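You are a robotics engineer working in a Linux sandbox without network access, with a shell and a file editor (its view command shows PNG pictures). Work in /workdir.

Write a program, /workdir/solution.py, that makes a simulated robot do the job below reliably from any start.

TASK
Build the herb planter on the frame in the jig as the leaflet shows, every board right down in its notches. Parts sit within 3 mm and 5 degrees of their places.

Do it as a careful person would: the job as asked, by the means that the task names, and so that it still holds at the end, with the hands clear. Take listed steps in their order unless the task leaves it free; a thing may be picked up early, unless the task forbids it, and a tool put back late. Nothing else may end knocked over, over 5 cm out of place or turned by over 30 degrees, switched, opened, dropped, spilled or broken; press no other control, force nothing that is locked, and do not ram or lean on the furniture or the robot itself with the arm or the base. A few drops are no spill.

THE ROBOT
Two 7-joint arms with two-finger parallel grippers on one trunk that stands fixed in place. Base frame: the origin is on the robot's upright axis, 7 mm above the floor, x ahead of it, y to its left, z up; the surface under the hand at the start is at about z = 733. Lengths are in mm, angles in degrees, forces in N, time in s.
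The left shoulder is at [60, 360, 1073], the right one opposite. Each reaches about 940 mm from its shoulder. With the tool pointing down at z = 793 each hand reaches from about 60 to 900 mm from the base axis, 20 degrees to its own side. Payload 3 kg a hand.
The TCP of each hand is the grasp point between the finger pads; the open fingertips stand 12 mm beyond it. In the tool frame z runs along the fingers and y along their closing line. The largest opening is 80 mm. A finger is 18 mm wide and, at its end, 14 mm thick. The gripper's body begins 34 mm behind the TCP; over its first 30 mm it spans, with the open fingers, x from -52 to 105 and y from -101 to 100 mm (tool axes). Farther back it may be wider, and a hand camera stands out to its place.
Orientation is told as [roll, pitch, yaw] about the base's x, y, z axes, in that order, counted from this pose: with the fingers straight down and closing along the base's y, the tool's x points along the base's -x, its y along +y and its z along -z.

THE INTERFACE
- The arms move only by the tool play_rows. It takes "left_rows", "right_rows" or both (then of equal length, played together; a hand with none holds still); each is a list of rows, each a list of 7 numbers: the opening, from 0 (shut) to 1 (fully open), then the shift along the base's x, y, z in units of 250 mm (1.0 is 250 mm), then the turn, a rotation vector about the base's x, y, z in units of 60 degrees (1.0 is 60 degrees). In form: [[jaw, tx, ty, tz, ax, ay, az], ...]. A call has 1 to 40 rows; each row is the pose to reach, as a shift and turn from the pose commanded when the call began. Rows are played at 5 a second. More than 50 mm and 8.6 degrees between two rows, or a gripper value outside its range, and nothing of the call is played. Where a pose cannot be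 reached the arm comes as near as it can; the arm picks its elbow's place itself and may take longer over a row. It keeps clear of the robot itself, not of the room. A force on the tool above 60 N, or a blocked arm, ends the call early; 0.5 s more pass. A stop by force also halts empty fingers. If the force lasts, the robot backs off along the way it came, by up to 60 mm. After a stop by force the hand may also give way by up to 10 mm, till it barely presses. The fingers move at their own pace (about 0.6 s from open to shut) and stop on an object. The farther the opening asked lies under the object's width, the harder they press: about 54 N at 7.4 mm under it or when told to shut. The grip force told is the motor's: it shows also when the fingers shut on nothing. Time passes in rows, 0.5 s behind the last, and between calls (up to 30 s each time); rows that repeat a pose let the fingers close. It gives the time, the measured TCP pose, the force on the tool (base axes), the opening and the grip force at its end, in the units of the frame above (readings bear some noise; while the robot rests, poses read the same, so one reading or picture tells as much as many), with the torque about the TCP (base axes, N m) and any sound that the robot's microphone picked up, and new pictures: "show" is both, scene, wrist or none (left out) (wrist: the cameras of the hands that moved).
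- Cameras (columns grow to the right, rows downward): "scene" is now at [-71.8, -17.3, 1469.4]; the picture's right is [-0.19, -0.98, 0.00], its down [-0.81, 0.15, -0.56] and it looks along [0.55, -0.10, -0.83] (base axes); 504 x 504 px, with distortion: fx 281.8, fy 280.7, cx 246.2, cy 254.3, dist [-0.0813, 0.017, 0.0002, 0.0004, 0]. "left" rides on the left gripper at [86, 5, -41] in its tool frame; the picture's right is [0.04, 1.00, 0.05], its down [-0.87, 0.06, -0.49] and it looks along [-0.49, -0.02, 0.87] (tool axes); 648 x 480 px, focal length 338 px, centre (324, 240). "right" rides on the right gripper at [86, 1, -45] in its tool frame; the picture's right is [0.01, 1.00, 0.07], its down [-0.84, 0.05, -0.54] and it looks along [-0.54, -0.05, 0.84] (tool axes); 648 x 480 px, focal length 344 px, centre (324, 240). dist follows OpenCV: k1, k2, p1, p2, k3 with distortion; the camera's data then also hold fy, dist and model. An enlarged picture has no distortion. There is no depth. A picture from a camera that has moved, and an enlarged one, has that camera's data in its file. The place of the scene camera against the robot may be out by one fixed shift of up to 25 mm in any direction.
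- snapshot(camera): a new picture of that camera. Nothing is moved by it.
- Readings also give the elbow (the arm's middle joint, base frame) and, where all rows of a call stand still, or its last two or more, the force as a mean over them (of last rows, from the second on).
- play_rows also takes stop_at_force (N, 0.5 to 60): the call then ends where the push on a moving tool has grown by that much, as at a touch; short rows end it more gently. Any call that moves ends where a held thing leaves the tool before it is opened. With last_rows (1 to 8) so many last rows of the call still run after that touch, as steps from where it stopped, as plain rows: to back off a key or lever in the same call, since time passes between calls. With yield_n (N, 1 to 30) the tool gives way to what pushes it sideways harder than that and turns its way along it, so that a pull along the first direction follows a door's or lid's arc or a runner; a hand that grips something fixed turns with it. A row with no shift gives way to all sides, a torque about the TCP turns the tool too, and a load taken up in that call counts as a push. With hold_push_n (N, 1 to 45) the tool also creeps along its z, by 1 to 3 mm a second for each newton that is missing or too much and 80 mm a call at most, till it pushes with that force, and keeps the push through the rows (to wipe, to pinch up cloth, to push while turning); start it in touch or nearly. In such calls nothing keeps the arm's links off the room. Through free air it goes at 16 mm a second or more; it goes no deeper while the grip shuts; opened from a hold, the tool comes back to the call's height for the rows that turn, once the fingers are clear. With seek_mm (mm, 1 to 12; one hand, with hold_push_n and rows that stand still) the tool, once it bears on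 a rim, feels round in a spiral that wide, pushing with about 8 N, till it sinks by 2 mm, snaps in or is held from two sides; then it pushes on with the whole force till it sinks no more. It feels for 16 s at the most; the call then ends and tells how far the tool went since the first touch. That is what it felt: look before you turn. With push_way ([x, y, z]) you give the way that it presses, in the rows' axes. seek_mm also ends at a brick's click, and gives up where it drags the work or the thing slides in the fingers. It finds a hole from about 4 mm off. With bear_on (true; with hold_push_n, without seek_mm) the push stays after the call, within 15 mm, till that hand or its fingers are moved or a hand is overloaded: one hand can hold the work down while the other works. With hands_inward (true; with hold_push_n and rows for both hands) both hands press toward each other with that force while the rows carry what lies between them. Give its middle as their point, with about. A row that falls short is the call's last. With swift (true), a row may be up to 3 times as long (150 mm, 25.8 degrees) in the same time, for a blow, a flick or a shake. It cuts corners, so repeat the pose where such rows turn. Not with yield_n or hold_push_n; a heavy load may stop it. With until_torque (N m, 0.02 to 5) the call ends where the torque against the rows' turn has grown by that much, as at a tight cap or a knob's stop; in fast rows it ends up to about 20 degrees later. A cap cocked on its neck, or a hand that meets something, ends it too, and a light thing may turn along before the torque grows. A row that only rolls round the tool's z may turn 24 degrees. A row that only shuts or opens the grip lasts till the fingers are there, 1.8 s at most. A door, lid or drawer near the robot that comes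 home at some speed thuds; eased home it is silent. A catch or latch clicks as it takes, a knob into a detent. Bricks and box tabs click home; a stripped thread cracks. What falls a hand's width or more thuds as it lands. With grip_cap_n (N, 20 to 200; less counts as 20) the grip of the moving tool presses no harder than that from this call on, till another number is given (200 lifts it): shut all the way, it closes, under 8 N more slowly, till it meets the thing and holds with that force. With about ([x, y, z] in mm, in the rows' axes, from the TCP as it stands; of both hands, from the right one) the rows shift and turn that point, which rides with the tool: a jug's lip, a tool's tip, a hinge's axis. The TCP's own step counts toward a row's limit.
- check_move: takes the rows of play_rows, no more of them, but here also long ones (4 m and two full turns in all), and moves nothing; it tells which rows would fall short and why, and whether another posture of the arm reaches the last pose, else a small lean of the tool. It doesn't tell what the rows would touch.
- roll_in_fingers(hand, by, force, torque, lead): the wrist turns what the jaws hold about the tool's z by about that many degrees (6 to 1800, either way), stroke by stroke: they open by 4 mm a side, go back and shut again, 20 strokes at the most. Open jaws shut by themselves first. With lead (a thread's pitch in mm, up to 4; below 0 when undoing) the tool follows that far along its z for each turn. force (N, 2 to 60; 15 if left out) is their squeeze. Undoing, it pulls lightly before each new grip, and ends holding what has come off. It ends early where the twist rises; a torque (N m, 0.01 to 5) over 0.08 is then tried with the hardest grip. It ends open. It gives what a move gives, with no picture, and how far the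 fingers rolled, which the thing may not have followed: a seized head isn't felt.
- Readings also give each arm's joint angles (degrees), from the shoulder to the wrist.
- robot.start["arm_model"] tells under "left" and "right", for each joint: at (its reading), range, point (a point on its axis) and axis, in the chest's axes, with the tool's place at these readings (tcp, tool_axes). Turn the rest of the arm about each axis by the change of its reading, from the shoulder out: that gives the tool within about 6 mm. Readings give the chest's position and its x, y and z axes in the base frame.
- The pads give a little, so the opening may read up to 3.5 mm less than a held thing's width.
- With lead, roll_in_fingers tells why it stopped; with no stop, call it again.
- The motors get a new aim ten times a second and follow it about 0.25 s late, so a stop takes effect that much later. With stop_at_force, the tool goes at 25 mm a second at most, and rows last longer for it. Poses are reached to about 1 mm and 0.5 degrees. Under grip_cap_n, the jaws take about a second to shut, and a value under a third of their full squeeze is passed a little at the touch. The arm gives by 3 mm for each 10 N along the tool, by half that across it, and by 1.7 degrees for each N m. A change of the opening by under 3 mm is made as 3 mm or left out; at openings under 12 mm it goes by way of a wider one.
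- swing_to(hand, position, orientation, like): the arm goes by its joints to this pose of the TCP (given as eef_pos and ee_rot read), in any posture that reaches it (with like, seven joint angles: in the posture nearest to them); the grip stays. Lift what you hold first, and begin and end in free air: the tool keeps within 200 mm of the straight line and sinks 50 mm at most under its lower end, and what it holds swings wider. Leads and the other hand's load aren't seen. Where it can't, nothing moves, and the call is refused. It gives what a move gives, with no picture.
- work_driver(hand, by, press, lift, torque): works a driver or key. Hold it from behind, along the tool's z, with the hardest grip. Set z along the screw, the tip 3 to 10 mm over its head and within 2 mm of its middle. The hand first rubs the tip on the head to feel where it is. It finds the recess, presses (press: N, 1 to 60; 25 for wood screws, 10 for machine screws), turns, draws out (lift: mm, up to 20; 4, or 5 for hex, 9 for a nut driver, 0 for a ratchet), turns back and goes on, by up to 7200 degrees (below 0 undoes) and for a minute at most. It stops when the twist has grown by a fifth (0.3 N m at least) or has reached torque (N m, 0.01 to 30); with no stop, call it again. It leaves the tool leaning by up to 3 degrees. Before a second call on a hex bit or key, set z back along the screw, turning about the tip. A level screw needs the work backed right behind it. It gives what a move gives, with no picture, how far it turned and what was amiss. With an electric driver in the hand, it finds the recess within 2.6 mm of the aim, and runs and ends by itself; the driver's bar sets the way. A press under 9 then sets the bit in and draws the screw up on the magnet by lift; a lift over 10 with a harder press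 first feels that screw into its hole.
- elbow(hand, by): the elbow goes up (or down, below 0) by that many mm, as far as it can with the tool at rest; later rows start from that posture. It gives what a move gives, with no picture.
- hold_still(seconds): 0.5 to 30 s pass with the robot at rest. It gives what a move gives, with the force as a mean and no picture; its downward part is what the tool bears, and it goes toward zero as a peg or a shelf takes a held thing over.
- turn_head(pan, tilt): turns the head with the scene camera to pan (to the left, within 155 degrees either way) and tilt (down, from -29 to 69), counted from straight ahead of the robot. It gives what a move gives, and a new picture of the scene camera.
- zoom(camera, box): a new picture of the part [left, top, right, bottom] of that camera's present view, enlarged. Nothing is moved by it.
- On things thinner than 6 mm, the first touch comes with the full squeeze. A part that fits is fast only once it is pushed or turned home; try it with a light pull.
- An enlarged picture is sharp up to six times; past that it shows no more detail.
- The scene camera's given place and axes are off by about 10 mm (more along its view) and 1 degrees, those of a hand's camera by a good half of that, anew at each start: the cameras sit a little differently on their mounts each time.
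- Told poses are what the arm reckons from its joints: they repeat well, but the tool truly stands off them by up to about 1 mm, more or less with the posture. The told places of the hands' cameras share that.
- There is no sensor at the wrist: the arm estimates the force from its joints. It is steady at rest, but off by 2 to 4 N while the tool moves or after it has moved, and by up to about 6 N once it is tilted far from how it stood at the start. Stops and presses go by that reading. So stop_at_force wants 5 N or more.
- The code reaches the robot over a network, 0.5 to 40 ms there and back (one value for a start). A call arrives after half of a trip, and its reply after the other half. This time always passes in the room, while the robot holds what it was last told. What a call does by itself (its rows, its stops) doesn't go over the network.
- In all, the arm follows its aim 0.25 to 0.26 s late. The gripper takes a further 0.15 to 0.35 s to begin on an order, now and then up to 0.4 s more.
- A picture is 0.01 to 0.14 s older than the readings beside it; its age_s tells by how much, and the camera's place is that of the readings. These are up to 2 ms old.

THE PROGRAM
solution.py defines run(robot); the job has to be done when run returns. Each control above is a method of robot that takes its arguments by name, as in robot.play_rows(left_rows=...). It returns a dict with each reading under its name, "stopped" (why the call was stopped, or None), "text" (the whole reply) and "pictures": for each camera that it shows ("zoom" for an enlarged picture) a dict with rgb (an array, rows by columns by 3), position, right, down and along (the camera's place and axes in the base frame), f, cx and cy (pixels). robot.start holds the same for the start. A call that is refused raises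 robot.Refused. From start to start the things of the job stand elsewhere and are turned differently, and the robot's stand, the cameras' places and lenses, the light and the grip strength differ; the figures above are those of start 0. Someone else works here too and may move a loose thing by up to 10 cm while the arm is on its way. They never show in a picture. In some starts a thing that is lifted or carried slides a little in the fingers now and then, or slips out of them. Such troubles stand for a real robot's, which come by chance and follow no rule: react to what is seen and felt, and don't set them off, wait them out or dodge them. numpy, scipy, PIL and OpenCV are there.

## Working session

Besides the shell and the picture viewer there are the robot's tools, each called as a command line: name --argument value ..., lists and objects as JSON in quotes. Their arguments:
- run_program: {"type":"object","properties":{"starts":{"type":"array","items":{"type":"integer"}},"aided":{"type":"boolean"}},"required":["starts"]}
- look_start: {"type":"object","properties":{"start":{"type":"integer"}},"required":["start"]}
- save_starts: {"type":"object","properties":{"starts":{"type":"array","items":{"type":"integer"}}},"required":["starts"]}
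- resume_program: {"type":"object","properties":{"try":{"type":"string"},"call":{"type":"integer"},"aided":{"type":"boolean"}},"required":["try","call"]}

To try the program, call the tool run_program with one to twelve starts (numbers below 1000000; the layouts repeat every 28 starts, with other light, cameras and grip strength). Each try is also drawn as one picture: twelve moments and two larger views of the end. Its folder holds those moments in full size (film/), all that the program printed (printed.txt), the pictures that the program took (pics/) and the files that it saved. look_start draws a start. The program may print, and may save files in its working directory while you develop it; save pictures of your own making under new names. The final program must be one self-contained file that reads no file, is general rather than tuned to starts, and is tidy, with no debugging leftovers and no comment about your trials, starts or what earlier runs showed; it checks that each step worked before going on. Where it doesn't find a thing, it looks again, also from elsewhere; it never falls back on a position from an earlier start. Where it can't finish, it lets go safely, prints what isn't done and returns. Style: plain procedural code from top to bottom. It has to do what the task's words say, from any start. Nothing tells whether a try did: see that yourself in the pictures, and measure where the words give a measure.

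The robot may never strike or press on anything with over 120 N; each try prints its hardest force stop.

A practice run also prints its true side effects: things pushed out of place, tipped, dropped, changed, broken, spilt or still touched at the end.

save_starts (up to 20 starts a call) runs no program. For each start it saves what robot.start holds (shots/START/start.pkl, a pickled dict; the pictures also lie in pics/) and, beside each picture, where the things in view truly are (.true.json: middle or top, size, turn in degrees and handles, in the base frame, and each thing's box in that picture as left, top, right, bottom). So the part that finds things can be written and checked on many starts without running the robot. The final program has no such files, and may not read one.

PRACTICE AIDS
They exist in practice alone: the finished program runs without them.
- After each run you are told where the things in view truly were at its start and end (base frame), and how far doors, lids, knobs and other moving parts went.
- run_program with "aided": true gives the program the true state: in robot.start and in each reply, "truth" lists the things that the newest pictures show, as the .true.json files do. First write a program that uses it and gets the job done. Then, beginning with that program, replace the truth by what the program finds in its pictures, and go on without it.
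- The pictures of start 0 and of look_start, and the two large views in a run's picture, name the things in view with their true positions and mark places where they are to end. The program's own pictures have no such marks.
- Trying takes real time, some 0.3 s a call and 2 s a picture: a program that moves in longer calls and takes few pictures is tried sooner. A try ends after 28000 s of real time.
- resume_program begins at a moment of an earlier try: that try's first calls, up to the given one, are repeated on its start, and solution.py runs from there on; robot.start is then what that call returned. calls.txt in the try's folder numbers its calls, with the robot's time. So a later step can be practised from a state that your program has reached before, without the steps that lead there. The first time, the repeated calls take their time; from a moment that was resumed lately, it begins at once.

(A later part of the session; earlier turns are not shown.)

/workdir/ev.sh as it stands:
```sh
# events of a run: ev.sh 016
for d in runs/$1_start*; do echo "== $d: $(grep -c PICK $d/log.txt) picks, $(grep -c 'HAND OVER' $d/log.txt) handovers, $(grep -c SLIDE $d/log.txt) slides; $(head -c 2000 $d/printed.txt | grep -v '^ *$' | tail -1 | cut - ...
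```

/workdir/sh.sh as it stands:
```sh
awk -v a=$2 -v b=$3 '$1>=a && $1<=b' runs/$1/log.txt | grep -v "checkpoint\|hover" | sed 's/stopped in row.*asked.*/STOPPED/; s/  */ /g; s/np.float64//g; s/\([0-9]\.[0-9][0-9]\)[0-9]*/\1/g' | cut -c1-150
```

run_program --starts '[120,126,127,128,129,130,131,140,141,142,143,144]'

```text
start 120: the program ran to its end; ended at 828 s after 566 calls; force stops 0; side effects: none; picture: runs/025_start120/film.png
truly, at the start (base frame, mm): floor slat middle [725.0, -349.0, 746.0], turned 2.0 degrees; floor slat middle [774.0, -433.0, 746.0], turned 14.0 degrees; floor slat middle [627.0, -672.0, 746.0], turned -162.0 degrees; long notched board middle [455.0, 68.0, 757.0], turned 105.0 degrees; long notched board middle [550.0, -359.0, 757.0], turned -2.0 degrees; short notched board middle [589.0, -277.0, 757.0], turned -18.0 degrees; short notched board middle [627.0, 27.0, 757.0], turned -19.0 degrees; long notched board middle [578.0, -504.0, 757.0], turned -174.0 degrees; long notched board middle [381.0, -185.0, 757.0], turned 103.0 degrees; short notched board middle [600.0, -407.0, 757.0], turned -12.0 degrees; short notched board middle [500.0, -443.0, 745.0], turned -8.0 degrees; long notched board middle [703.0, 236.0, 757.0], turned 2.0 degrees; long notched board middle [675.0, 297.0, 745.0], turned -6.0 degrees; short notched board middle [656.0, 143.0, 757.0], turned 180.0 degrees; short notched board middle [507.0, -585.0, 745.0], turned -162.0 degrees; dowelled strip middle [681.0, 185.0, 754.0], turned 4.0 degrees
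truly, at the end (base frame, mm): floor slat middle [658.0, -77.0, 766.0], turned -6.0 degrees; floor slat middle [654.0, -135.0, 766.0], turned -6.0 degrees; floor slat middle [646.0, -192.0, 766.0], turned 174.0 degrees; long notched board middle [599.0, -130.0, 766.0], turned 84.0 degrees; long notched board middle [705.0, -140.0, 766.0], turned 84.0 degrees; short notched board middle [643.0, -226.0, 785.0], turned -6.0 degrees; short notched board middle [662.0, -44.0, 785.0], turned -6.0 degrees; long notched board middle [600.0, -130.0, 804.0], turned -96.0 degrees; long notched board middle [705.0, -141.0, 804.0], turned 84.0 degrees; short notched board middle [643.0, -226.0, 824.0], turned -6.0 degrees; short notched board middle [643.0, -226.0, 862.0], turned -6.0 degrees; long notched board middle [705.0, -140.0, 843.0], turned 84.0 degrees; long notched board middle [600.0, -130.0, 843.0], turned 84.0 degrees; short notched board middle [662.0, -45.0, 824.0], turned -6.0 degrees; short notched board middle [662.0, -44.0, 862.0], turned 174.0 degrees; dowelled strip middle [600.0, -130.0, 879.0], turned -96.0 degrees

start 126: the program ran to its end; ended at 692 s after 483 calls; force stops 0; side effects: none; picture: runs/025_start126/film.png
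truly, at the start (base frame, mm): floor slat middle [914.0, -444.0, 742.0], turned 139.0 degrees; floor slat middle [795.0, -500.0, 742.0], turned -17.0 degrees; floor slat middle [758.0, -404.0, 742.0], turned -81.0 degrees; long notched board middle [503.0, -82.0, 753.0], turned 5.0 degrees; long notched board middle [611.0, -458.0, 753.0], turned 6.0 degrees; short notched board middle [626.0, -9.0, 753.0], turned 171.0 degrees; short notched board middle [620.0, 56.0, 753.0], turned 10.0 degrees; long notched board middle [418.0, -519.0, 753.0], turned 126.0 degrees; long notched board middle [655.0, 102.0, 753.0], turned 0.0 degrees; short notched board middle [609.0, -498.0, 753.0], turned 0.0 degrees; short notched board middle [603.0, -541.0, 753.0], turned -5.0 degrees; long notched board middle [675.0, 156.0, 753.0], turned 3.0 degrees; long notched board middle [585.0, 244.0, 741.0], turned -21.0 degrees; short notched board middle [489.0, -254.0, 753.0], turned 73.0 degrees; short notched board middle [576.0, -756.0, 741.0], turned 101.0 degrees; dowelled strip middle [670.0, -609.0, 751.0], turned -3.0 degrees
truly, at the end (base frame, mm): floor slat middle [657.0, -280.0, 762.0], turned 0.0 degrees; floor slat middle [658.0, -223.0, 762.0], turned 0.0 degrees; long notched board middle [711.0, -222.0, 762.0], turned 90.0 degrees; long notched board middle [605.0, -223.0, 762.0], turned 90.0 degrees; short notched board middle [658.0, -131.0, 781.0], turned 180.0 degrees; short notched board middle [658.0, -131.0, 820.0], turned 0.0 degrees; long notched board middle [605.0, -223.0, 801.0], turned -90.0 degrees; long notched board middle [711.0, -223.0, 801.0], turned -90.0 degrees; short notched board middle [658.0, -314.0, 820.0], turned 0.0 degrees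; short notched board middle [658.0, -313.0, 858.0], turned 0.0 degrees; long notched board middle [711.0, -222.0, 839.0], turned -90.0 degrees; long notched board middle [605.0, -222.0, 839.0], turned 90.0 degrees; short notched board middle [658.0, -314.0, 781.0], turned 0.0 degrees; short notched board middle [658.0, -130.0, 858.0], turned 180.0 degrees; dowelled strip middle [605.0, -221.0, 875.0], turned 90.0 degrees; dowelled strip middle [711.0, -221.0, 875.0], turned 90.0 degrees

start 127: the program ran to its end; ended at 707 s after 470 calls; force stops 0; side effects: none; picture: runs/025_start127/film.png
truly, at the start (base frame, mm): floor slat middle [846.0, -458.0, 757.0], turned -78.0 degrees; floor slat middle [692.0, -562.0, 757.0], turned 159.0 degrees; floor slat middle [808.0, -604.0, 757.0], turned -77.0 degrees; long notched board middle [753.0, 77.0, 769.0], turned -2.0 degrees; long notched board middle [654.0, -394.0, 769.0], turned -2.0 degrees; short notched board middle [706.0, 169.0, 769.0], turned 177.0 degrees; short notched board middle [657.0, -345.0, 769.0], turned -3.0 degrees; long notched board middle [645.0, -292.0, 769.0], turned 168.0 degrees; long notched board middle [666.0, 214.0, 769.0], turned -7.0 degrees; short notched board middle [440.0, -52.0, 769.0], turned 146.0 degrees; short notched board middle [700.0, -431.0, 769.0], turned -1.0 degrees; long notched board middle [696.0, 267.0, 769.0], turned -8.0 degrees; long notched board middle [731.0, 409.0, 769.0], turned -60.0 degrees; short notched board middle [699.0, 129.0, 769.0], turned 180.0 degrees; short notched board middle [581.0, -663.0, 755.0], turned -14.0 degrees; dowelled strip middle [573.0, -477.0, 766.0], turned 1.0 degrees
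truly, at the end (base frame, mm): floor slat middle [691.0, -124.0, 779.0], turned 179.0 degrees; floor slat middle [690.0, -188.0, 779.0], turned 179.0 degrees; long notched board middle [632.0, -122.0, 779.0], turned -91.0 degrees; long notched board middle [751.0, -124.0, 822.0], turned 89.0 degrees; short notched board middle [694.0, -21.0, 844.0], turned -1.0 degrees; short notched board middle [690.0, -225.0, 801.0], turned -1.0 degrees; long notched board middle [751.0, -124.0, 779.0], turned -91.0 degrees; long notched board middle [632.0, -122.0, 822.0], turned -91.0 degrees; short notched board middle [693.0, -21.0, 801.0], turned -1.0 degrees; short notched board middle [691.0, -225.0, 887.0], turned -1.0 degrees; long notched board middle [751.0, -124.0, 865.0], turned 89.0 degrees; long notched board middle [633.0, -122.0, 865.0], turned -91.0 degrees; short notched board middle [690.0, -225.0, 844.0], turned -1.0 degrees; short notched board middle [694.0, -21.0, 887.0], turned -1.0 degrees; dowelled strip middle [633.0, -122.0, 906.0], turned 89.0 degrees; dowelled strip middle [751.0, -124.0, 906.0], turned -91.0 degrees

start 128: the program ran to its end; ended at 946 s after 640 calls; force stops 0; side effects: none; picture: runs/025_start128/film.png
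truly, at the start (base frame, mm): floor slat middle [782.0, -356.0, 741.0], turned -41.0 degrees; floor slat middle [820.0, -454.0, 741.0], turned -20.0 degrees; floor slat middle [622.0, -631.0, 741.0], turned -86.0 degrees; long notched board middle [553.0, -514.0, 753.0], turned 177.0 degrees; long notched board middle [621.0, -7.0, 753.0], turned 1.0 degrees; short notched board middle [571.0, -371.0, 753.0], turned -4.0 degrees; short notched board middle [621.0, 24.0, 753.0], turned -179.0 degrees; long notched board middle [367.0, -275.0, 753.0], turned -16.0 degrees; long notched board middle [675.0, 142.0, 753.0], turned -4.0 degrees; short notched board middle [531.0, -462.0, 740.0], turned -180.0 degrees; short notched board middle [367.0, -166.0, 753.0], turned -42.0 degrees; long notched board middle [745.0, 189.0, 753.0], turned -3.0 degrees; long notched board middle [648.0, 280.0, 740.0], turned -178.0 degrees; short notched board middle [596.0, -562.0, 753.0], turned 4.0 degrees; short notched board middle [379.0, -526.0, 740.0], turned 93.0 degrees; dowelled strip middle [570.0, -407.0, 750.0], turned -5.0 degrees
truly, at the end (base frame, mm): floor slat middle [632.0, -187.0, 762.0], turned -3.0 degrees; floor slat middle [629.0, -247.0, 762.0], turned 177.0 degrees; long notched board middle [687.0, -190.0, 802.0], turned -93.0 degrees; long notched board middle [577.0, -184.0, 762.0], turned -93.0 degrees; short notched board middle [628.0, -282.0, 782.0], turned -3.0 degrees; short notched board middle [637.0, -92.0, 782.0], turned 177.0 degrees; long notched board middle [687.0, -190.0, 762.0], turned 87.0 degrees; long notched board middle [577.0, -185.0, 802.0], turned -93.0 degrees; short notched board middle [628.0, -283.0, 863.0], turned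 -3.0 degrees; short notched board middle [628.0, -283.0, 822.0], turned -3.0 degrees; long notched board middle [688.0, -191.0, 843.0], turned -93.0 degrees; long notched board middle [578.0, -185.0, 843.0], turned -93.0 degrees; short notched board middle [637.0, -92.0, 822.0], turned -3.0 degrees; short notched board middle [637.0, -93.0, 863.0], turned 177.0 degrees; dowelled strip middle [688.0, -190.0, 880.0], turned 87.0 degrees; dowelled strip middle [578.0, -184.0, 880.0], turned -93.0 degrees

start 129: the program ran to its end; ended at 875 s after 592 calls; force stops 0; side effects: none; picture: runs/025_start129/film.png
truly, at the start (base frame, mm): floor slat middle [842.0, -360.0, 741.0], turned -143.0 degrees; floor slat middle [940.0, -424.0, 741.0], turned -172.0 degrees; floor slat middle [834.0, -448.0, 741.0], turned 157.0 degrees; long notched board middle [708.0, 8.0, 740.0], turned 177.0 degrees; long notched board middle [419.0, 11.0, 752.0], turned -74.0 degrees; short notched board middle [680.0, -301.0, 752.0], turned 0.0 degrees; short notched board middle [627.0, 189.0, 752.0], turned -13.0 degrees; long notched board middle [400.0, -245.0, 752.0], turned -121.0 degrees; long notched board middle [600.0, -343.0, 752.0], turned -23.0 degrees; short notched board middle [561.0, -414.0, 752.0], turned -12.0 degrees; short notched board middle [609.0, -479.0, 752.0], turned -3.0 degrees; long notched board middle [766.0, 258.0, 740.0], turned -8.0 degrees; long notched board middle [776.0, 361.0, 740.0], turned 19.0 degrees; short notched board middle [493.0, -540.0, 740.0], turned 149.0 degrees; short notched board middle [723.0, -661.0, 740.0], turned 124.0 degrees; dowelled strip middle [715.0, 81.0, 750.0], turned 174.0 degrees
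truly, at the end (base frame, mm): long notched board middle [634.0, -139.0, 761.0], turned -95.0 degrees; long notched board middle [737.0, -148.0, 798.0], turned -95.0 degrees; short notched board middle [678.0, -232.0, 779.0], turned -5.0 degrees; short notched board middle [693.0, -55.0, 817.0], turned 175.0 degrees; long notched board middle [634.0, -140.0, 798.0], turned -95.0 degrees; long notched board middle [737.0, -148.0, 761.0], turned 85.0 degrees; short notched board middle [693.0, -55.0, 779.0], turned -5.0 degrees; short notched board middle [678.0, -232.0, 817.0], turned -5.0 degrees; long notched board middle [737.0, -148.0, 835.0], turned 85.0 degrees; long notched board middle [634.0, -140.0, 835.0], turned 85.0 degrees; short notched board middle [678.0, -233.0, 854.0], turned -4.0 degrees; short notched board middle [693.0, -55.0, 854.0], turned -4.0 degrees; dowelled strip middle [737.0, -148.0, 871.0], turned 85.0 degrees; dowelled strip middle [635.0, -140.0, 871.0], turned -95.0 degrees; dark cap rail middle [738.0, -148.0, 880.0], turned -95.0 degrees; dark cap rail middle [635.0, -140.0, 880.0], turned -95.0 degrees

start 130: the program ran to its end; ended at 893 s after 581 calls; force stops 0; side effects: none; picture: runs/025_start130/film.png
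truly, at the start (base frame, mm): floor slat middle [804.0, -287.0, 753.0], turned 85.0 degrees; floor slat middle [939.0, -378.0, 753.0], turned 14.0 degrees; floor slat middle [773.0, -483.0, 753.0], turned 134.0 degrees; long notched board middle [753.0, 68.0, 752.0], turned 3.0 degrees; long notched board middle [611.0, 127.0, 752.0], turned -174.0 degrees; short notched board middle [674.0, -285.0, 764.0], turned -13.0 degrees; short notched board middle [621.0, -339.0, 764.0], turned 0.0 degrees; long notched board middle [630.0, -375.0, 764.0], turned -4.0 degrees; long notched board middle [693.0, 220.0, 764.0], turned 5.0 degrees; short notched board middle [632.0, 177.0, 764.0], turned 1.0 degrees; short notched board middle [400.0, -81.0, 764.0], turned -77.0 degrees; long notched board middle [625.0, 271.0, 764.0], turned 1.0 degrees; long notched board middle [781.0, 391.0, 752.0], turned -166.0 degrees; short notched board middle [635.0, -485.0, 764.0], turned -2.0 degrees; short notched board middle [664.0, -583.0, 752.0], turned 120.0 degrees; dowelled strip middle [664.0, -428.0, 761.0], turned 7.0 degrees
truly, at the end (base frame, mm): floor slat middle [672.0, -150.0, 772.0], turned -176.0 degrees; floor slat middle [667.0, -94.0, 772.0], turned -176.0 degrees; long notched board middle [720.0, -91.0, 848.0], turned -86.0 degrees; long notched board middle [720.0, -91.0, 772.0], turned 94.0 degrees; short notched board middle [674.0, -183.0, 791.0], turned 4.0 degrees; short notched board middle [662.0, -5.0, 791.0], turned 4.0 degrees; long notched board middle [616.0, -97.0, 772.0], turned 94.0 degrees; long notched board middle [720.0, -91.0, 810.0], turned 94.0 degrees; short notched board middle [674.0, -184.0, 829.0], turned -176.0 degrees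; short notched board middle [663.0, -5.0, 829.0], turned 4.0 degrees; long notched board middle [617.0, -98.0, 810.0], turned -86.0 degrees; long notched board middle [617.0, -97.0, 848.0], turned -86.0 degrees; short notched board middle [674.0, -184.0, 867.0], turned 4.0 degrees; short notched board middle [662.0, -5.0, 867.0], turned -176.0 degrees; dowelled strip middle [616.0, -98.0, 883.0], turned 94.0 degrees; dowelled strip middle [720.0, -90.0, 883.0], turned 94.0 degrees

start 131: the program ran to its end; ended at 889 s after 594 calls; force stops 0; side effects: none; picture: runs/025_start131/film.png
truly, at the start (base frame, mm): floor slat middle [802.0, -351.0, 740.0], turned 20.0 degrees; floor slat middle [839.0, -437.0, 740.0], turned 39.0 degrees; floor slat middle [781.0, -614.0, 740.0], turned -6.0 degrees; long notched board middle [789.0, 28.0, 739.0], turned 172.0 degrees; long notched board middle [745.0, 108.0, 739.0], turned 177.0 degrees; short notched board middle [730.0, 156.0, 751.0], turned 176.0 degrees; short notched board middle [605.0, -489.0, 751.0], turned 4.0 degrees; long notched board middle [612.0, -250.0, 751.0], turned 172.0 degrees; long notched board middle [802.0, 194.0, 739.0], turned 172.0 degrees; short notched board middle [430.0, -138.0, 751.0], turned -10.0 degrees; short notched board middle [488.0, -398.0, 751.0], turned -10.0 degrees; long notched board middle [624.0, -315.0, 751.0], turned -18.0 degrees; long notched board middle [703.0, 417.0, 739.0], turned 98.0 degrees; short notched board middle [507.0, 64.0, 751.0], turned -85.0 degrees; short notched board middle [622.0, -606.0, 739.0], turned -78.0 degrees; dowelled strip middle [750.0, 266.0, 749.0], turned 4.0 degrees
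truly, at the end (base frame, mm): floor slat middle [702.0, -55.0, 760.0], turned -8.0 degrees; floor slat middle [693.0, -112.0, 760.0], turned -8.0 degrees; floor slat middle [685.0, -170.0, 760.0], turned -8.0 degrees; long notched board middle [642.0, -105.0, 799.0], turned 82.0 degrees; long notched board middle [747.0, -120.0, 799.0], turned 82.0 degrees; short notched board middle [682.0, -203.0, 818.0], turned -8.0 degrees; short notched board middle [682.0, -203.0, 856.0], turned -8.0 degrees; long notched board middle [746.0, -121.0, 760.0], turned -98.0 degrees; long notched board middle [747.0, -120.0, 837.0], turned -98.0 degrees; short notched board middle [707.0, -22.0, 780.0], turned 172.0 degrees; short notched board middle [707.0, -22.0, 818.0], turned 172.0 degrees; long notched board middle [641.0, -105.0, 760.0], turned 82.0 degrees; long notched board middle [642.0, -105.0, 837.0], turned -98.0 degrees; short notched board middle [681.0, -203.0, 780.0], turned 172.0 degrees; short notched board middle [708.0, -21.0, 856.0], turned -8.0 degrees; dowelled strip middle [642.0, -104.0, 873.0], turned -98.0 degrees

start 140: the program ran to its end; ended at 834 s after 569 calls; force stops 0; side effects: none; picture: runs/025_start140/film.png
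truly, at the start (base frame, mm): floor slat middle [844.0, -562.0, 741.0], turned -6.0 degrees; floor slat middle [803.0, -471.0, 741.0], turned -100.0 degrees; floor slat middle [589.0, -722.0, 741.0], turned -35.0 degrees; long notched board middle [516.0, -618.0, 754.0], turned 177.0 degrees; long notched board middle [658.0, 30.0, 754.0], turned -12.0 degrees; short notched board middle [639.0, -377.0, 740.0], turned -8.0 degrees; short notched board middle [600.0, -431.0, 754.0], turned -13.0 degrees; long notched board middle [668.0, 70.0, 754.0], turned -7.0 degrees; long notched board middle [622.0, 119.0, 754.0], turned -6.0 degrees; short notched board middle [442.0, -440.0, 740.0], turned 75.0 degrees; short notched board middle [565.0, -496.0, 754.0], turned -3.0 degrees; long notched board middle [660.0, -15.0, 754.0], turned -5.0 degrees; long notched board middle [603.0, 267.0, 754.0], turned -167.0 degrees; short notched board middle [633.0, -576.0, 754.0], turned -10.0 degrees; short notched board middle [346.0, -146.0, 754.0], turned 74.0 degrees; dowelled strip middle [717.0, 173.0, 751.0], turned 163.0 degrees
truly, at the end (base frame, mm): floor slat middle [647.0, -206.0, 763.0], turned 174.0 degrees; floor slat middle [639.0, -269.0, 763.0], turned -6.0 degrees; long notched board middle [704.0, -212.0, 848.0], turned -96.0 degrees; long notched board middle [588.0, -200.0, 764.0], turned -96.0 degrees; short notched board middle [656.0, -106.0, 869.0], turned -6.0 degrees; short notched board middle [635.0, -305.0, 785.0], turned -6.0 degrees; long notched board middle [704.0, -212.0, 806.0], turned -96.0 degrees; long notched board middle [588.0, -200.0, 806.0], turned -96.0 degrees; short notched board middle [636.0, -305.0, 869.0], turned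 174.0 degrees; short notched board middle [657.0, -106.0, 785.0], turned -6.0 degrees; long notched board middle [704.0, -212.0, 764.0], turned 84.0 degrees; long notched board middle [588.0, -200.0, 848.0], turned 84.0 degrees; short notched board middle [656.0, -106.0, 827.0], turned -6.0 degrees; short notched board middle [635.0, -306.0, 827.0], turned -6.0 degrees; dowelled strip middle [704.0, -212.0, 888.0], turned 84.0 degrees; dowelled strip middle [588.0, -199.0, 888.0], turned 84.0 degrees

start 141: the program ran to its end; ended at 740 s after 496 calls; force stops 0; side effects: none; picture: runs/025_start141/film.png
truly, at the start (base frame, mm): floor slat middle [799.0, -443.0, 739.0], turned -6.0 degrees; floor slat middle [799.0, -589.0, 739.0], turned -146.0 degrees; floor slat middle [582.0, -744.0, 739.0], turned -50.0 degrees; long notched board middle [589.0, -32.0, 752.0], turned 6.0 degrees; long notched board middle [596.0, -578.0, 752.0], turned -171.0 degrees; short notched board middle [573.0, 129.0, 752.0], turned 177.0 degrees; short notched board middle [629.0, -413.0, 752.0], turned 9.0 degrees; long notched board middle [653.0, 173.0, 752.0], turned 178.0 degrees; long notched board middle [629.0, -361.0, 752.0], turned 177.0 degrees; short notched board middle [620.0, -463.0, 752.0], turned 7.0 degrees; short notched board middle [538.0, -520.0, 738.0], turned 1.0 degrees; long notched board middle [400.0, -398.0, 752.0], turned -107.0 degrees; long notched board middle [388.0, -170.0, 752.0], turned -166.0 degrees; short notched board middle [656.0, 13.0, 752.0], turned -170.0 degrees; short notched board middle [648.0, 88.0, 752.0], turned 174.0 degrees; dowelled strip middle [590.0, -625.0, 749.0], turned -169.0 degrees
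truly, at the end (base frame, mm): floor slat middle [663.0, -194.0, 762.0], turned -180.0 degrees; floor slat middle [663.0, -259.0, 762.0], turned 0.0 degrees; long notched board middle [604.0, -194.0, 762.0], turned 90.0 degrees; long notched board middle [603.0, -195.0, 848.0], turned -90.0 degrees; short notched board middle [663.0, -297.0, 869.0], turned -180.0 degrees; short notched board middle [663.0, -92.0, 784.0], turned 0.0 degrees; long notched board middle [722.0, -194.0, 848.0], turned 90.0 degrees; long notched board middle [722.0, -194.0, 762.0], turned -90.0 degrees; short notched board middle [663.0, -296.0, 826.0], turned 0.0 degrees; short notched board middle [663.0, -93.0, 869.0], turned 0.0 degrees; long notched board middle [604.0, -194.0, 805.0], turned -90.0 degrees; long notched board middle [722.0, -194.0, 805.0], turned -90.0 degrees; short notched board middle [663.0, -296.0, 784.0], turned -180.0 degrees; short notched board middle [662.0, -92.0, 827.0], turned 0.0 degrees; dowelled strip middle [722.0, -195.0, 888.0], turned -90.0 degrees; dowelled strip middle [604.0, -194.0, 888.0], turned 90.0 degrees

start 142: the program ran to its end; ended at 701 s after 486 calls; force stops 0; side effects: none; picture: runs/025_start142/film.png
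truly, at the start (base frame, mm): floor slat middle [804.0, -421.0, 744.0], turned -118.0 degrees; floor slat middle [909.0, -483.0, 744.0], turned 115.0 degrees; floor slat middle [807.0, -558.0, 744.0], turned 50.0 degrees; long notched board middle [709.0, -43.0, 756.0], turned -1.0 degrees; long notched board middle [729.0, 11.0, 756.0], turned -8.0 degrees; short notched board middle [674.0, -423.0, 756.0], turned 3.0 degrees; short notched board middle [643.0, -474.0, 756.0], turned 16.0 degrees; long notched board middle [470.0, -349.0, 756.0], turned 40.0 degrees; long notched board middle [691.0, 101.0, 756.0], turned 14.0 degrees; short notched board middle [661.0, -514.0, 756.0], turned 5.0 degrees; short notched board middle [651.0, -549.0, 756.0], turned 3.0 degrees; long notched board middle [559.0, -605.0, 756.0], turned 3.0 degrees; long notched board middle [699.0, 263.0, 743.0], turned -173.0 degrees; short notched board middle [742.0, 182.0, 756.0], turned 5.0 degrees; short notched board middle [755.0, -694.0, 743.0], turned 57.0 degrees; dowelled strip middle [486.0, 26.0, 753.0], turned -79.0 degrees
truly, at the end (base frame, mm): long notched board middle [745.0, -226.0, 765.0], turned 87.0 degrees; long notched board middle [639.0, -220.0, 765.0], turned -93.0 degrees; short notched board middle [687.0, -314.0, 784.0], turned -3.0 degrees; short notched board middle [697.0, -131.0, 784.0], turned -3.0 degrees; long notched board middle [745.0, -225.0, 803.0], turned 87.0 degrees; long notched board middle [639.0, -220.0, 803.0], turned -93.0 degrees; short notched board middle [687.0, -314.0, 823.0], turned -3.0 degrees; short notched board middle [696.0, -131.0, 823.0], turned -3.0 degrees; long notched board middle [745.0, -225.0, 842.0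], turned 87.0 degrees; long notched board middle [639.0, -220.0, 842.0], turned -93.0 degrees; short notched board middle [687.0, -314.0, 861.0], turned 177.0 degrees; short notched board middle [697.0, -131.0, 861.0], turned -3.0 degrees; dowelled strip middle [639.0, -220.0, 878.0], turned -93.0 degrees; dowelled strip middle [745.0, -226.0, 878.0], turned -93.0 degrees; dark cap rail middle [745.0, -227.0, 888.0], turned -93.0 degrees; dark cap rail middle [639.0, -220.0, 888.0], turned -93.0 degrees

start 143: the program ran to its end; ended at 721 s after 479 calls; force stops 0; side effects: none; picture: runs/025_start143/film.png
truly, at the start (base frame, mm): floor slat middle [903.0, -361.0, 742.0], turned 89.0 degrees; floor slat middle [845.0, -493.0, 742.0], turned 58.0 degrees; floor slat middle [665.0, -648.0, 742.0], turned -112.0 degrees; long notched board middle [649.0, -496.0, 753.0], turned -174.0 degrees; long notched board middle [768.0, 123.0, 753.0], turned -9.0 degrees; short notched board middle [608.0, -317.0, 753.0], turned 7.0 degrees; short notched board middle [631.0, -270.0, 753.0], turned -3.0 degrees; long notched board middle [524.0, -152.0, 753.0], turned 93.0 degrees; long notched board middle [665.0, 210.0, 753.0], turned -2.0 degrees; short notched board middle [548.0, -370.0, 753.0], turned 13.0 degrees; short notched board middle [774.0, -372.0, 753.0], turned 21.0 degrees; long notched board middle [614.0, 45.0, 753.0], turned -170.0 degrees; long notched board middle [584.0, 305.0, 741.0], turned 6.0 degrees; short notched board middle [557.0, -451.0, 753.0], turned 8.0 degrees; short notched board middle [654.0, 84.0, 753.0], turned -172.0 degrees; dowelled strip middle [670.0, 264.0, 751.0], turned -176.0 degrees
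truly, at the end (base frame, mm): floor slat middle [678.0, -168.0, 762.0], turned -180.0 degrees; floor slat middle [677.0, -53.0, 762.0], turned 0.0 degrees; floor slat middle [677.0, -111.0, 762.0], turned -180.0 degrees; long notched board middle [730.0, -111.0, 839.0], turned -90.0 degrees; long notched board middle [731.0, -111.0, 800.0], turned -90.0 degrees; short notched board middle [678.0, -202.0, 819.0], turned 0.0 degrees; short notched board middle [677.0, -202.0, 781.0], turned 0.0 degrees; long notched board middle [730.0, -111.0, 762.0], turned 90.0 degrees; long notched board middle [625.0, -110.0, 800.0], turned -90.0 degrees; short notched board middle [677.0, -203.0, 858.0], turned 0.0 degrees; short notched board middle [678.0, -19.0, 819.0], turned 0.0 degrees; long notched board middle [624.0, -111.0, 762.0], turned -90.0 degrees; long notched board middle [624.0, -111.0, 839.0], turned 90.0 degrees; short notched board middle [677.0, -20.0, 858.0], turned 0.0 degrees; short notched board middle [678.0, -20.0, 781.0], turned 180.0 degrees; dowelled strip middle [624.0, -111.0, 875.0], turned 90.0 degrees

start 144: the program ran to its end; ended at 969 s after 652 calls; force stops 0; side effects: none; picture: runs/025_start144/film.png
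truly, at the start (base frame, mm): floor slat middle [858.0, -385.0, 755.0], turned 36.0 degrees; floor slat middle [778.0, -501.0, 755.0], turned -111.0 degrees; floor slat middle [860.0, -667.0, 755.0], turned -45.0 degrees; long notched board middle [761.0, 0.0, 766.0], turned -13.0 degrees; long notched board middle [599.0, -435.0, 766.0], turned -17.0 degrees; short notched board middle [486.0, -219.0, 766.0], turned 123.0 degrees; short notched board middle [645.0, -401.0, 766.0], turned -7.0 degrees; long notched board middle [785.0, 81.0, 766.0], turned -13.0 degrees; long notched board middle [757.0, 137.0, 754.0], turned 162.0 degrees; short notched board middle [769.0, 42.0, 766.0], turned -16.0 degrees; short notched board middle [612.0, -485.0, 766.0], turned -11.0 degrees; long notched board middle [825.0, 178.0, 754.0], turned 167.0 degrees; long notched board middle [911.0, 309.0, 754.0], turned 111.0 degrees; short notched board middle [628.0, -547.0, 754.0], turned -11.0 degrees; short notched board middle [692.0, -712.0, 754.0], turned 1.0 degrees; dowelled strip middle [551.0, -25.0, 764.0], turned -177.0 degrees
truly, at the end (base frame, mm): floor slat middle [718.0, -185.0, 775.0], turned 169.0 degrees; floor slat middle [707.0, -242.0, 775.0], turned 169.0 degrees; long notched board middle [770.0, -195.0, 775.0], turned -100.0 degrees; long notched board middle [665.0, -175.0, 775.0], turned 80.0 degrees; short notched board middle [701.0, -276.0, 833.0], turned 169.0 degrees; short notched board middle [701.0, -275.0, 795.0], turned -11.0 degrees; long notched board middle [770.0, -195.0, 814.0], turned -101.0 degrees; long notched board middle [666.0, -176.0, 814.0], turned -101.0 degrees; short notched board middle [735.0, -95.0, 795.0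], turned -11.0 degrees; short notched board middle [735.0, -95.0, 833.0], turned 169.0 degrees; long notched board middle [770.0, -195.0, 852.0], turned -100.0 degrees; long notched board middle [666.0, -176.0, 852.0], turned -100.0 degrees; short notched board middle [701.0, -275.0, 872.0], turned 169.0 degrees; short notched board middle [734.0, -95.0, 872.0], turned -11.0 degrees; dowelled strip middle [770.0, -194.0, 889.0], turned -100.0 degrees; dowelled strip middle [666.0, -175.0, 889.0], turned -100.0 degrees
```

```bash
cd /workdir; bash ev.sh 025 150
```

```text
== runs/025_start120: 23 picks, 3 handovers, 1 slides; The planter is built.
 50 70.5 loose [3, 6, 6, 2, 2] [0.75 0.76 0.76] 0.8 0
 130 209.2 STOP stopped in row 4 (right hand): the held thing left the tool
 130 209.2 SETBACK stopped in row 4 (right hand): the held thing left the tool
 183 271.9 loose [1, 6, 6, 2, 2] [0.72 0.76 0.77] 0.8 2
 566 827.5 END 19
== runs/025_start126: 21 picks, 2 handovers, 1 slides; The planter is built.
 56 75.3 loose [3, 6, 6, 2, 2] [0.74 0.75 0.75] 0.77 0
 386 553.1 DETOUR [-10.2, -53.4, 1.7, 163.0, 1.3, 70.4, -69.7] [ 525.51 -418.87 822.74] [array([278.44, 8.95, 2.77]), array([400.83, 69.37, 116.46])]
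 397 569.6 DETOUR [3.1, 20.4, -8.6, 139.3, 161.8, 20.4, 14.3] [ 466.65 -481.84 808.96] [array([318.86, 9.25, 36.94]), array([419.26, 66.27, 100.19])]
 398 571.9 SWING right [6.6, -15.5, -3.3, 156.6, 63.9, -2.4, 117.2]
 414 604.5 WOUND right [-36.0, 27.9, 46.4, 109.0, -21.2, 73.5, 8.5] [ 603.39 -311.59 934.98] [540.27 70.12 -39.89]
 483 692.2 END 19
== runs/025_start127: 21 picks, 1 handovers, 1 slides; The planter is built.
 51 71.7 loose [3, 6, 6, 2, 2] [0.8 0.81 0.81] 0.84 0
 470 707.1 END 19
== runs/025_start128: 27 picks, 3 handovers, 1 slides; The planter is built.
 55 78.5 loose [3, 6, 6, 2, 2] [0.81 0.82 0.82] 0.85 0
 480 723.2 SETBACK the part could not be gripped
 529 785.0 loose [0, 0, 0, 0, 2] [0.85 0.86] 0.85 17
 553 824.2 SETBACK the part could not be gripped
 602 884.9 loose [0, 0, 0, 0, 1] [0.85] 0.85 18
 640 945.6 END 19
== runs/025_start129: 26 picks, 5 handovers, 2 slides; The planter is built.
 51 70.4 loose [3, 6, 6, 2, 2] [0.73 0.76 0.78] 0.82 0
 109 174.2 WOUND right [-95.9, 28.1, 62.9, 147.8, -15.6, 32.3, -111.3] [ 439.57 -505.57 822.04] [364.56 36.13 100.59]
 111 177.0 WOUND right [-85.4, 14.8, 48.3, 153.8, -1.8, 34.7, -149.8] [ 359.64 -530.38 805.12] [329.78 36.53 119.37]
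 115 183.8 DETOUR [-60.1, 12.7, 25.7, 153.4, 8.6, 33.3, -157.1] [ 346.02 -499.88 827.92] [array([245.86, 10.89, 3.11]), array([327.45, 38.83, 118.16])
 592 874.6 END 19
== runs/025_start130: 26 picks, 4 handovers, 1 slides; The planter is built.
 57 81.8 FALLEN long [780.95 390.58 752.18] [ 0. -1. 0.] 0.8 284.31
 57 81.8 loose [3, 6, 6, 2, 2] [0.8 0.81 0.83] 0.84 0
 110 187.7 WOUND right [-90.7, 26.1, 62.7, 150.8, -12.0, 28.5, -111.0] [ 441.38 -466.27 817.41] [350.89 33.55 100.44]
 172 289.3 WOUND right [-59.2, 24.0, 101.1, 147.0, 53.5, 13.9, -13.3] [425.04 -5.59 976.19] [372.34 33.77 -15.57]
 173 291.0 SWING right [-97.2, 4.9, 137.2, 143.9, 76.8, 30.9, -26.7]
 581 893.2 END 19
== runs/025_start131: 25 picks, 5 handovers, 0 slides; The planter is built.
 50 70.7 loose [3, 6, 6, 2, 2] [0.74 0.74 0.77] 0.8 0
 106 173.8 STOP stopped in row 6 (right hand): the held thing left the tool
 106 173.8 SETBACK stopped in row 6 (right hand): the held thing left the tool
 156 231.9 loose [1, 6, 6, 2, 2] [0.74 0.75 0.77] 0.8 2
 594 889.1 END 19
== runs/025_start140: 25 picks, 2 handovers, 1 slides; The planter is built.
 59 77.4 loose [3, 6, 6, 2, 2] [0.8 0.8 0.81] 0.88 0
 384 584.0 WOUND right [-7.1, 27.2, 49.9, 133.3, -21.3, 37.6, 64.7] [396.6 0.55 839.66] [430.06 36.04 -85.35]
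 444 668.2 SOUND ['heard: thud']
 444 668.2 STOP stopped in row 6 (right hand): the held thing left the tool
 444 668.2 SETBACK stopped in row 6 (right hand): the held thing left the tool
 491 723.2 loose [0, 0, 0, 2, 2] [0.8 0.85 0.91] 0.88 15
 569 834.4 END 19
== runs/025_start141: 21 picks, 1 handovers, 1 slides; The planter is built.
 56 76.9 loose [3, 6, 6, 2, 2] [0.85 0.85 0.86] 0.89 0
 393 579.5 SETBACK the part is not down in its place
 441 638.2 FALLEN strip [ 603.48 -193.9 880.3 ] [0. 0.01 1. ] 0.78 148.6
 441 638.2 loose [0, 0, 0, 0, 2] [0.91 0.91] 0.89 17
 496 739.8 END 19
== runs/025_start142: 22 picks, 2 handovers, 3 slides; The planter is built.
 54 73.0 loose [3, 6, 6, 2, 2] [0.79 0.8 0.81] 0.86 0
 486 700.6 END 19
== runs/025_start143: 22 picks, 1 handovers, 2 slides; The planter is built.
 50 72.5 loose [3, 6, 6, 2, 2] [0.7 0.72 0.74] 0.83 0
 58 110.4 DETOUR [4.0, 56.1, 5.7, 77.2, -67.8, 29.9, -87.0] [ 858.06 -253.44 821.02] [array([553.27, 24.47, 0.55]), array([718.9 , 101.97, 136.54])]
 479 721.3 END 19
== runs/025_start144: 25 picks, 5 handovers, 1 slides; The planter is built.
 55 74.4 loose [3, 6, 6, 2, 2] [0.81 0.81 0.82] 0.87 0
 289 437.1 SETBACK the part does not go down
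 349 515.4 loose [0, 3, 4, 2, 2] [0.84 0.84 0.85] 0.87 8
 514 778.0 WOUND right [-20.2, 22.1, 49.9, 136.0, -17.1, 38.7, 53.1] [458.97 -97.88 850.61] [417.68 37.65 -78.08]
 541 816.1 WOUND right [-20.5, 17.0, 50.9, 124.9, 49.0, 43.3, -13.1] [524.35 -6.45 978.64] [477.36 52.17 -24.77]
 652 969.2 END 19
```

```bash
cd /workdir && bash sh.sh 025_start128 470 482 | cut -c1-150;  bash sh.sh 025_start128 530 555 | cut -c1-150; echo; bash sh.sh 025_start141 378 394 | cut -c1-150; echo; bash sh.sh 025_start144 236 300 | cut -c1-150
```

```text
 474 713.1 planter [ 0.62 -0.64 0.6 0.04 0.11 -0.04] 0.66
 474 713.1 planter [ 0.6 -0.51 0.92 -0. -0.01 -0.02] 0.63
 474 713.1 SEATED strip 16 [-0.54 0.82 -0.42] [ 0.94 0.02 -0.05] 0.75
 474 713.1 PICK right cap 2 [ 830.6 -142.01 741.93] grip [-23.89 0.13 4.25] jaw 47.31 cost 11.08 False
 476 716.8 confirm cap [ 0.12 0.58 0. 0. -0. 0.06] 0.77 False
 478 720.5 feel [ 3.79 3.43 11.86 0.43 -0.75 -0.19] [0.0, -1.2, 0.3] None
 480 723.2 SETBACK the part could not be gripped
 531 792.3 confirm cap [ 0.31 0.03 0. -0. -0. -0.03] 0.77 False
 533 796.0 feel [ 0.36 -0.06 0.44 -0.01 -0.1 0.18] [0.2, 0.3, 0.2] None
 534 797.8 grip 29.2 30.06 42.2 [0.7, 1.0, 0.0]
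 538 805.4 in hand [ 0.99 -0. -2.86 -0.01 -3.61 0.02] 0.62 0.63
 540 806.6 in hand [ 0.1 -0.01 -0.13 -0.01 -0.1 0.01] 0.62 0.62
 540 806.6 planter [ 1.87 0.11 1.93 0.09 0.22 -0.03] 0.64
 541 807.8 above [-0.78 0.61 -0.13 -0.01 0.21 0.37]
 542 810.4 feel [-0.38 0.81 2.42 0.28 -0.19 -0.12] [-1.8, -1.2, 4.1] None
 547 814.7 planter [ 1.53 -0.34 1.4 0.16 0.21 0.11] 0.67
 547 814.7 planter [ 1.43 -0.55 0.37 0.01 0.3 0.05] 0.62
 547 814.7 SEATED cap 17 [-0.39 0.39 0.16] [-0.01 -0.49 -0.34] 0.73
 547 814.7 PICK right cap 2 [ 831.7 -140.76 741.92] grip [-12.26 0.13 9.2 ] jaw 47.31 cost 11.52 False
 549 817.7 confirm cap [-0.74 -0.46 0. 0. 0. -0.04] 0.78 False
 551 821.5 feel [ 4.77 4.05 14.14 0.61 -0.85 -0.21] [-0.4, 0.0, -0.4] None
 553 824.2 SETBACK the part could not be gripped

 379 562.2 feel [ 0.27 0.13 0.57 0.08 0.06 -0.07] [0.4, 0.8, -1.0] None
 380 563.5 grip 14.4 15.02 58.8 [0.3, 0.9, -0.9]
 384 569.8 in hand [ 0. -0.08 -0.75 0.01 -0.05 0.07] 0.53 0.54
 386 571.0 in hand [ 0. -0.02 -0.35 0. -0.24 0.01] 0.58 0.59
 386 571.0 planter [ 1.27 -0.35 -0.15 0.06 0.1 0.12] 0.74
 387 572.2 above [-0.07 0.3 0.24 -0.01 0.07 -0.15]
 388 575.1 feel [ 0.23 0.3 2.83 0.29 -0.03 -0.06] [0.8, 0.2, 4.6] None
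 393 579.5 planter [ 1.29 -0.49 0.09 0.15 0.19 0.15] 0.73
 393 579.5 planter [ 1.39 -0.2 -0.12 0.18 0.1 0.09] 0.7
 393 579.5 SEATED strip 16 [-2.36 -0.02 0.55] [-2.14 -0.56 -0.23] 0.72
 393 579.5 SETBACK the part is not down in its place

 236 367.8 above [-0.19 0.25 0.15 0.08 0.04 -0.16]
 237 370.5 feel [ 0.61 0.45 3.77 0.39 0.07 -0.09] [-4.3, 0.3, 7.9] None
 242 374.8 planter [ 1.06 -0.12 0.69 -0.02 0.04 -0.1 ] 0.74
 242 374.8 planter [ 0.04 -0.25 0.72 -0.05 0.08 0.16] 0.72
 242 374.8 SEATED long 7 [-0.4 0.26 0.22] [-1.86 0.21 -0.09] 0.68
 242 374.8 PICK left long 1 [756.98 136.59 753.95] grip [-101.94 0. -26.36] jaw 54.04 cost 6.83 True
 246 383.6 confirm long [-0.62 -0.03 0. 0. -0. 0. ] 0.71 False
 248 387.4 feel [-0.1 0.2 0.36 0.36 -0.12 -0.21] [-0.6, -1.4, 0.2] None
 249 389.2 grip 37.3 38.04 29.6 [-0.4, -1.4, 0.2]
 250 390.5 HAND OVER [385.2 7.14 979.33] [503.15 -10.87 983.06] 2.39
 254 396.9 in hand [-1.63 0.53 0.21 0.14 -0.05 -1.2 ] 0.68 0.68
 255 396.9 seen by taker [ 0.72 0.06 0.27 -0.31 -0.94 0.09] 0.71
 257 400.2 feel [ 0.08 -0.1 0.19 -0.14 -0.21 0.03] [1.3, -0.3, 1.4] None
 258 401.6 grip 13.5 13.52 30.1 [1.5, -0.4, 1.4]
 263 410.3 in hand [-0.17 0.06 -0.59 0.25 1.41 -0.06] 0.71 0.66
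 265 411.5 in hand [ 3.36 0.7 0.91 1.45 -0.75 0.22] 0.57 0.55
 265 411.5 planter [ 1.06 -0.13 0.76 -0.17 0.05 0.08] 0.7
 266 412.7 above [ 0.38 -0.65 0.54 0.28 0.05 -0.06]
 267 415.2 feel [ 0.88 0.65 12.65 0.4 0.13 -0.19] [0.1, 0.0, -0.5] STOPPED
 270 417.3 in hand [-1.87 -0.62 -0.84 -1.19 0.57 -0.14] 0.72 0.7
 272 418.5 in hand [ 3.04 0.5 0.69 1.02 -0.71 0.17] 0.6 0.6
 272 418.5 planter [ 0.98 -0.17 0.77 -0.16 0.04 0.06] 0.73
 273 419.7 above [ 0.16 -0.42 -0.83 -0.1 -0.04 -0.1 ]
 274 422.3 feel [ 0.66 0.48 12.68 0.29 -0.12 -0.1 ] [-1.0, 1.0, -0.8] STOPPED
 277 424.4 in hand [-2.52 -0.53 -0.61 -1.1 0.27 -0.15] 0.67 0.68
 279 425.6 in hand [ 3.43 0.59 0.82 1.15 -0.47 0.16] 0.59 0.6
 279 425.6 planter [ 1.25 -0.21 0.78 -0.12 0.04 0.04] 0.7
 280 426.8 above [ 0.19 -0.01 0.16 0.05 0.22 0.16]
 281 429.2 feel [ 1.09 0.59 12.77 0.46 0.23 0.23] [0.0, -1.0, 0.7] STOPPED
 284 431.2 in hand [-1.64 -0.61 -0.91 -1.25 0.73 -0.17] 0.69 0.66
 286 432.4 in hand [ 3.16 0.47 1.01 0.93 -1.23 0.2 ] 0.67 0.64
 286 432.4 planter [ 1.07 -0.4 -0.01 -0.12 -0.01 0.08] 0.74
 287 433.9 above [-0.12 -0.07 0.17 0.32 0.23 0.03]
 288 436.1 feel [ 0.78 0.63 13.88 0.37 -0.06 0.03] [-2.1, 1.5, 1.3] STOPPED
 289 437.1 SETBACK the part does not go down
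 291 438.0 in hand [ 2.79 0.53 0.53 1.21 -0.42 0.04] 0.59 0.61
 291 438.0 SET DOWN [ 348.61 -467.55 780.69]
 296 450.1 feel [-0.21 -0.55 3.41 -0.18 0.01 0.17] [-0.1, -0.1, 0.8] STOPPED
```

```bash
cd /workdir && bash sh.sh 025_start120 115 131 | cut -c1-150; echo;  bash sh.sh 025_start131 92 107 | cut -c1-150; echo; bash sh.sh 025_start140 430 445 | cut -c1-150
```

```text
 116 190.8 in hand [ 0.1 0.04 0.12 -0.19 -0.26 -0.01] 0.72 0.72
 116 190.8 planter [-0.43 0.03 0.2 -0. -0.03 -0.01] 0.68
 117 191.9 above [ 0.63 -0.26 0.16 0.32 0.08 -0.03]
 118 193.9 feel [ 0.33 -0.06 3.15 0.1 -0.09 -0.11] [-2.1, 1.7, 5.8] None
 123 198.3 planter [-0.4 0.14 -0. -0.1 -0.01 -0.01] 0.7
 123 198.3 planter [-0.55 -0.18 0.06 -0.02 0.02 0.01] 0.71
 123 198.3 SEATED slat 1 [1.27 0.22 0.56] [0.13 0.03 0.01] 0.68
 123 198.3 PICK right slat 2 [ 626.84 -672.58 746.4 ] grip [ 0. 0. 14.17] jaw 54.46 cost 4.79 True
 125 201.7 confirm slat [-0.53 -0.15 0. -0. -0. 0.19] 0.72 False
 127 205.4 feel [ 0.29 -0.07 0.42 0.06 0.13 0.11] [-1.2, 1.6, 0.0] None
 128 206.7 grip 37.1 38.46 48.6 [-0.1, 1.7, -0.6]
 130 209.2 STOP stopped in row 4 (right hand): the held thing left the tool; the commanded pose is now the measured one
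 130 209.2 SETBACK stopped in row 4 (right hand): the held thing left the tool; the commanded pose is now the measured one

 92 154.5 above [-0.25 -0.52 0.67 -0.12 -0.28 -0.3 ]
 93 156.4 feel [ 0.65 0.28 3.28 -0.33 -0.36 -0.1 ] [-3.1, -0.4, 5.7] None
 98 160.6 planter [-0.95 0.02 0.13 -0.01 -0.09 -0.01] 0.72
 98 160.6 planter [-0.91 0.16 0.14 -0.04 -0.05 0.01] 0.69
 98 160.6 SEATED slat 1 [-0.02 0.61 0.26] [0.33 0.06 0.08] 0.79
 98 160.6 PICK right slat 2 [ 780.81 -614.14 740.61] grip [ 0. 0. 14.17] jaw 54.55 cost 5.05 True
 101 165.0 confirm slat [-0.19 0.08 0. 0. -0. -0.18] 0.72 False
 103 168.6 feel [-0.03 0.16 0.52 -0.1 0.01 0.15] [-0.3, 0.6, 0.5] None
 104 170.4 grip 37.5 38.55 20.5 [-0.3, 0.7, 0.5]
 106 173.8 STOP stopped in row 6 (right hand): the held thing left the tool; the commanded pose is now the measured one
 106 173.8 SETBACK stopped in row 6 (right hand): the held thing left the tool; the commanded pose is now the measured one

 433 648.5 planter [-0.37 0.36 -0.46 0.16 0. 0.21] 0.66
 433 648.5 planter [-0.18 -0.16 -0.51 0.34 -0.18 0.3 ] 0.56
 433 648.5 SEATED short 14 [0.19 0.04 0.17] [-0.52 0.1 0.15] 0.68
 433 648.5 PICK right strip 2 [716.75 173.21 742.93] grip [45.29 -0. 23.53] jaw 30.78 cost 5.4 True
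 439 660.1 confirm strip [ 0.1 -1.03 0. 0. 0. 0.06] 0.69 False
 441 663.7 feel [-0.04 -0. 0.15 -0.12 0.25 -0.01] [1.5, 0.2, 0.1] None
 442 665.2 grip 14.4 14.78 30.3 [2.0, 0.5, 1.0]
 444 668.2 SOUND ['heard: thud']
 444 668.2 STOP stopped in row 6 (right hand): the held thing left the tool; the commanded pose is now the measured one
 444 668.2 SETBACK stopped in row 6 (right hand): the held thing left the tool; the commanded pose is now the measured one
```

```bash
cd /workdir && cat rv2.py; python rv2.py 025_start144:263 025_start144:265 025_start144:284 025_start144:286
```

```text
# python rv2.py run:call ... -> /tmp/v.png
from rv import *
ims=[]
for a in sys.argv[1:]:
    run,c=a.split(':'); R=runviews(run); v=use(R[int(c)]); its=[*world.fixed[:2],*world.built,*world.loose]
    if world.held[v.hand]: its.append(thing(world.held[v.hand].kind,v.tool@world.held[v.hand].pose))
    k=2 if len(sys.argv)<3 else 1.1 if len(sys.argv)<6 else 0.8
    ims.append(draw(v,its,k))
n=1 if len(ims)==1 else 2 if len(ims)<5 else 3
while len(ims)%n: ims.append(ims[0]*0)
Image.fromarray(np.vstack([np.hstack(ims[i:i+n]) for i in range(0,len(ims),n)])).save('/tmp/v.png')
```

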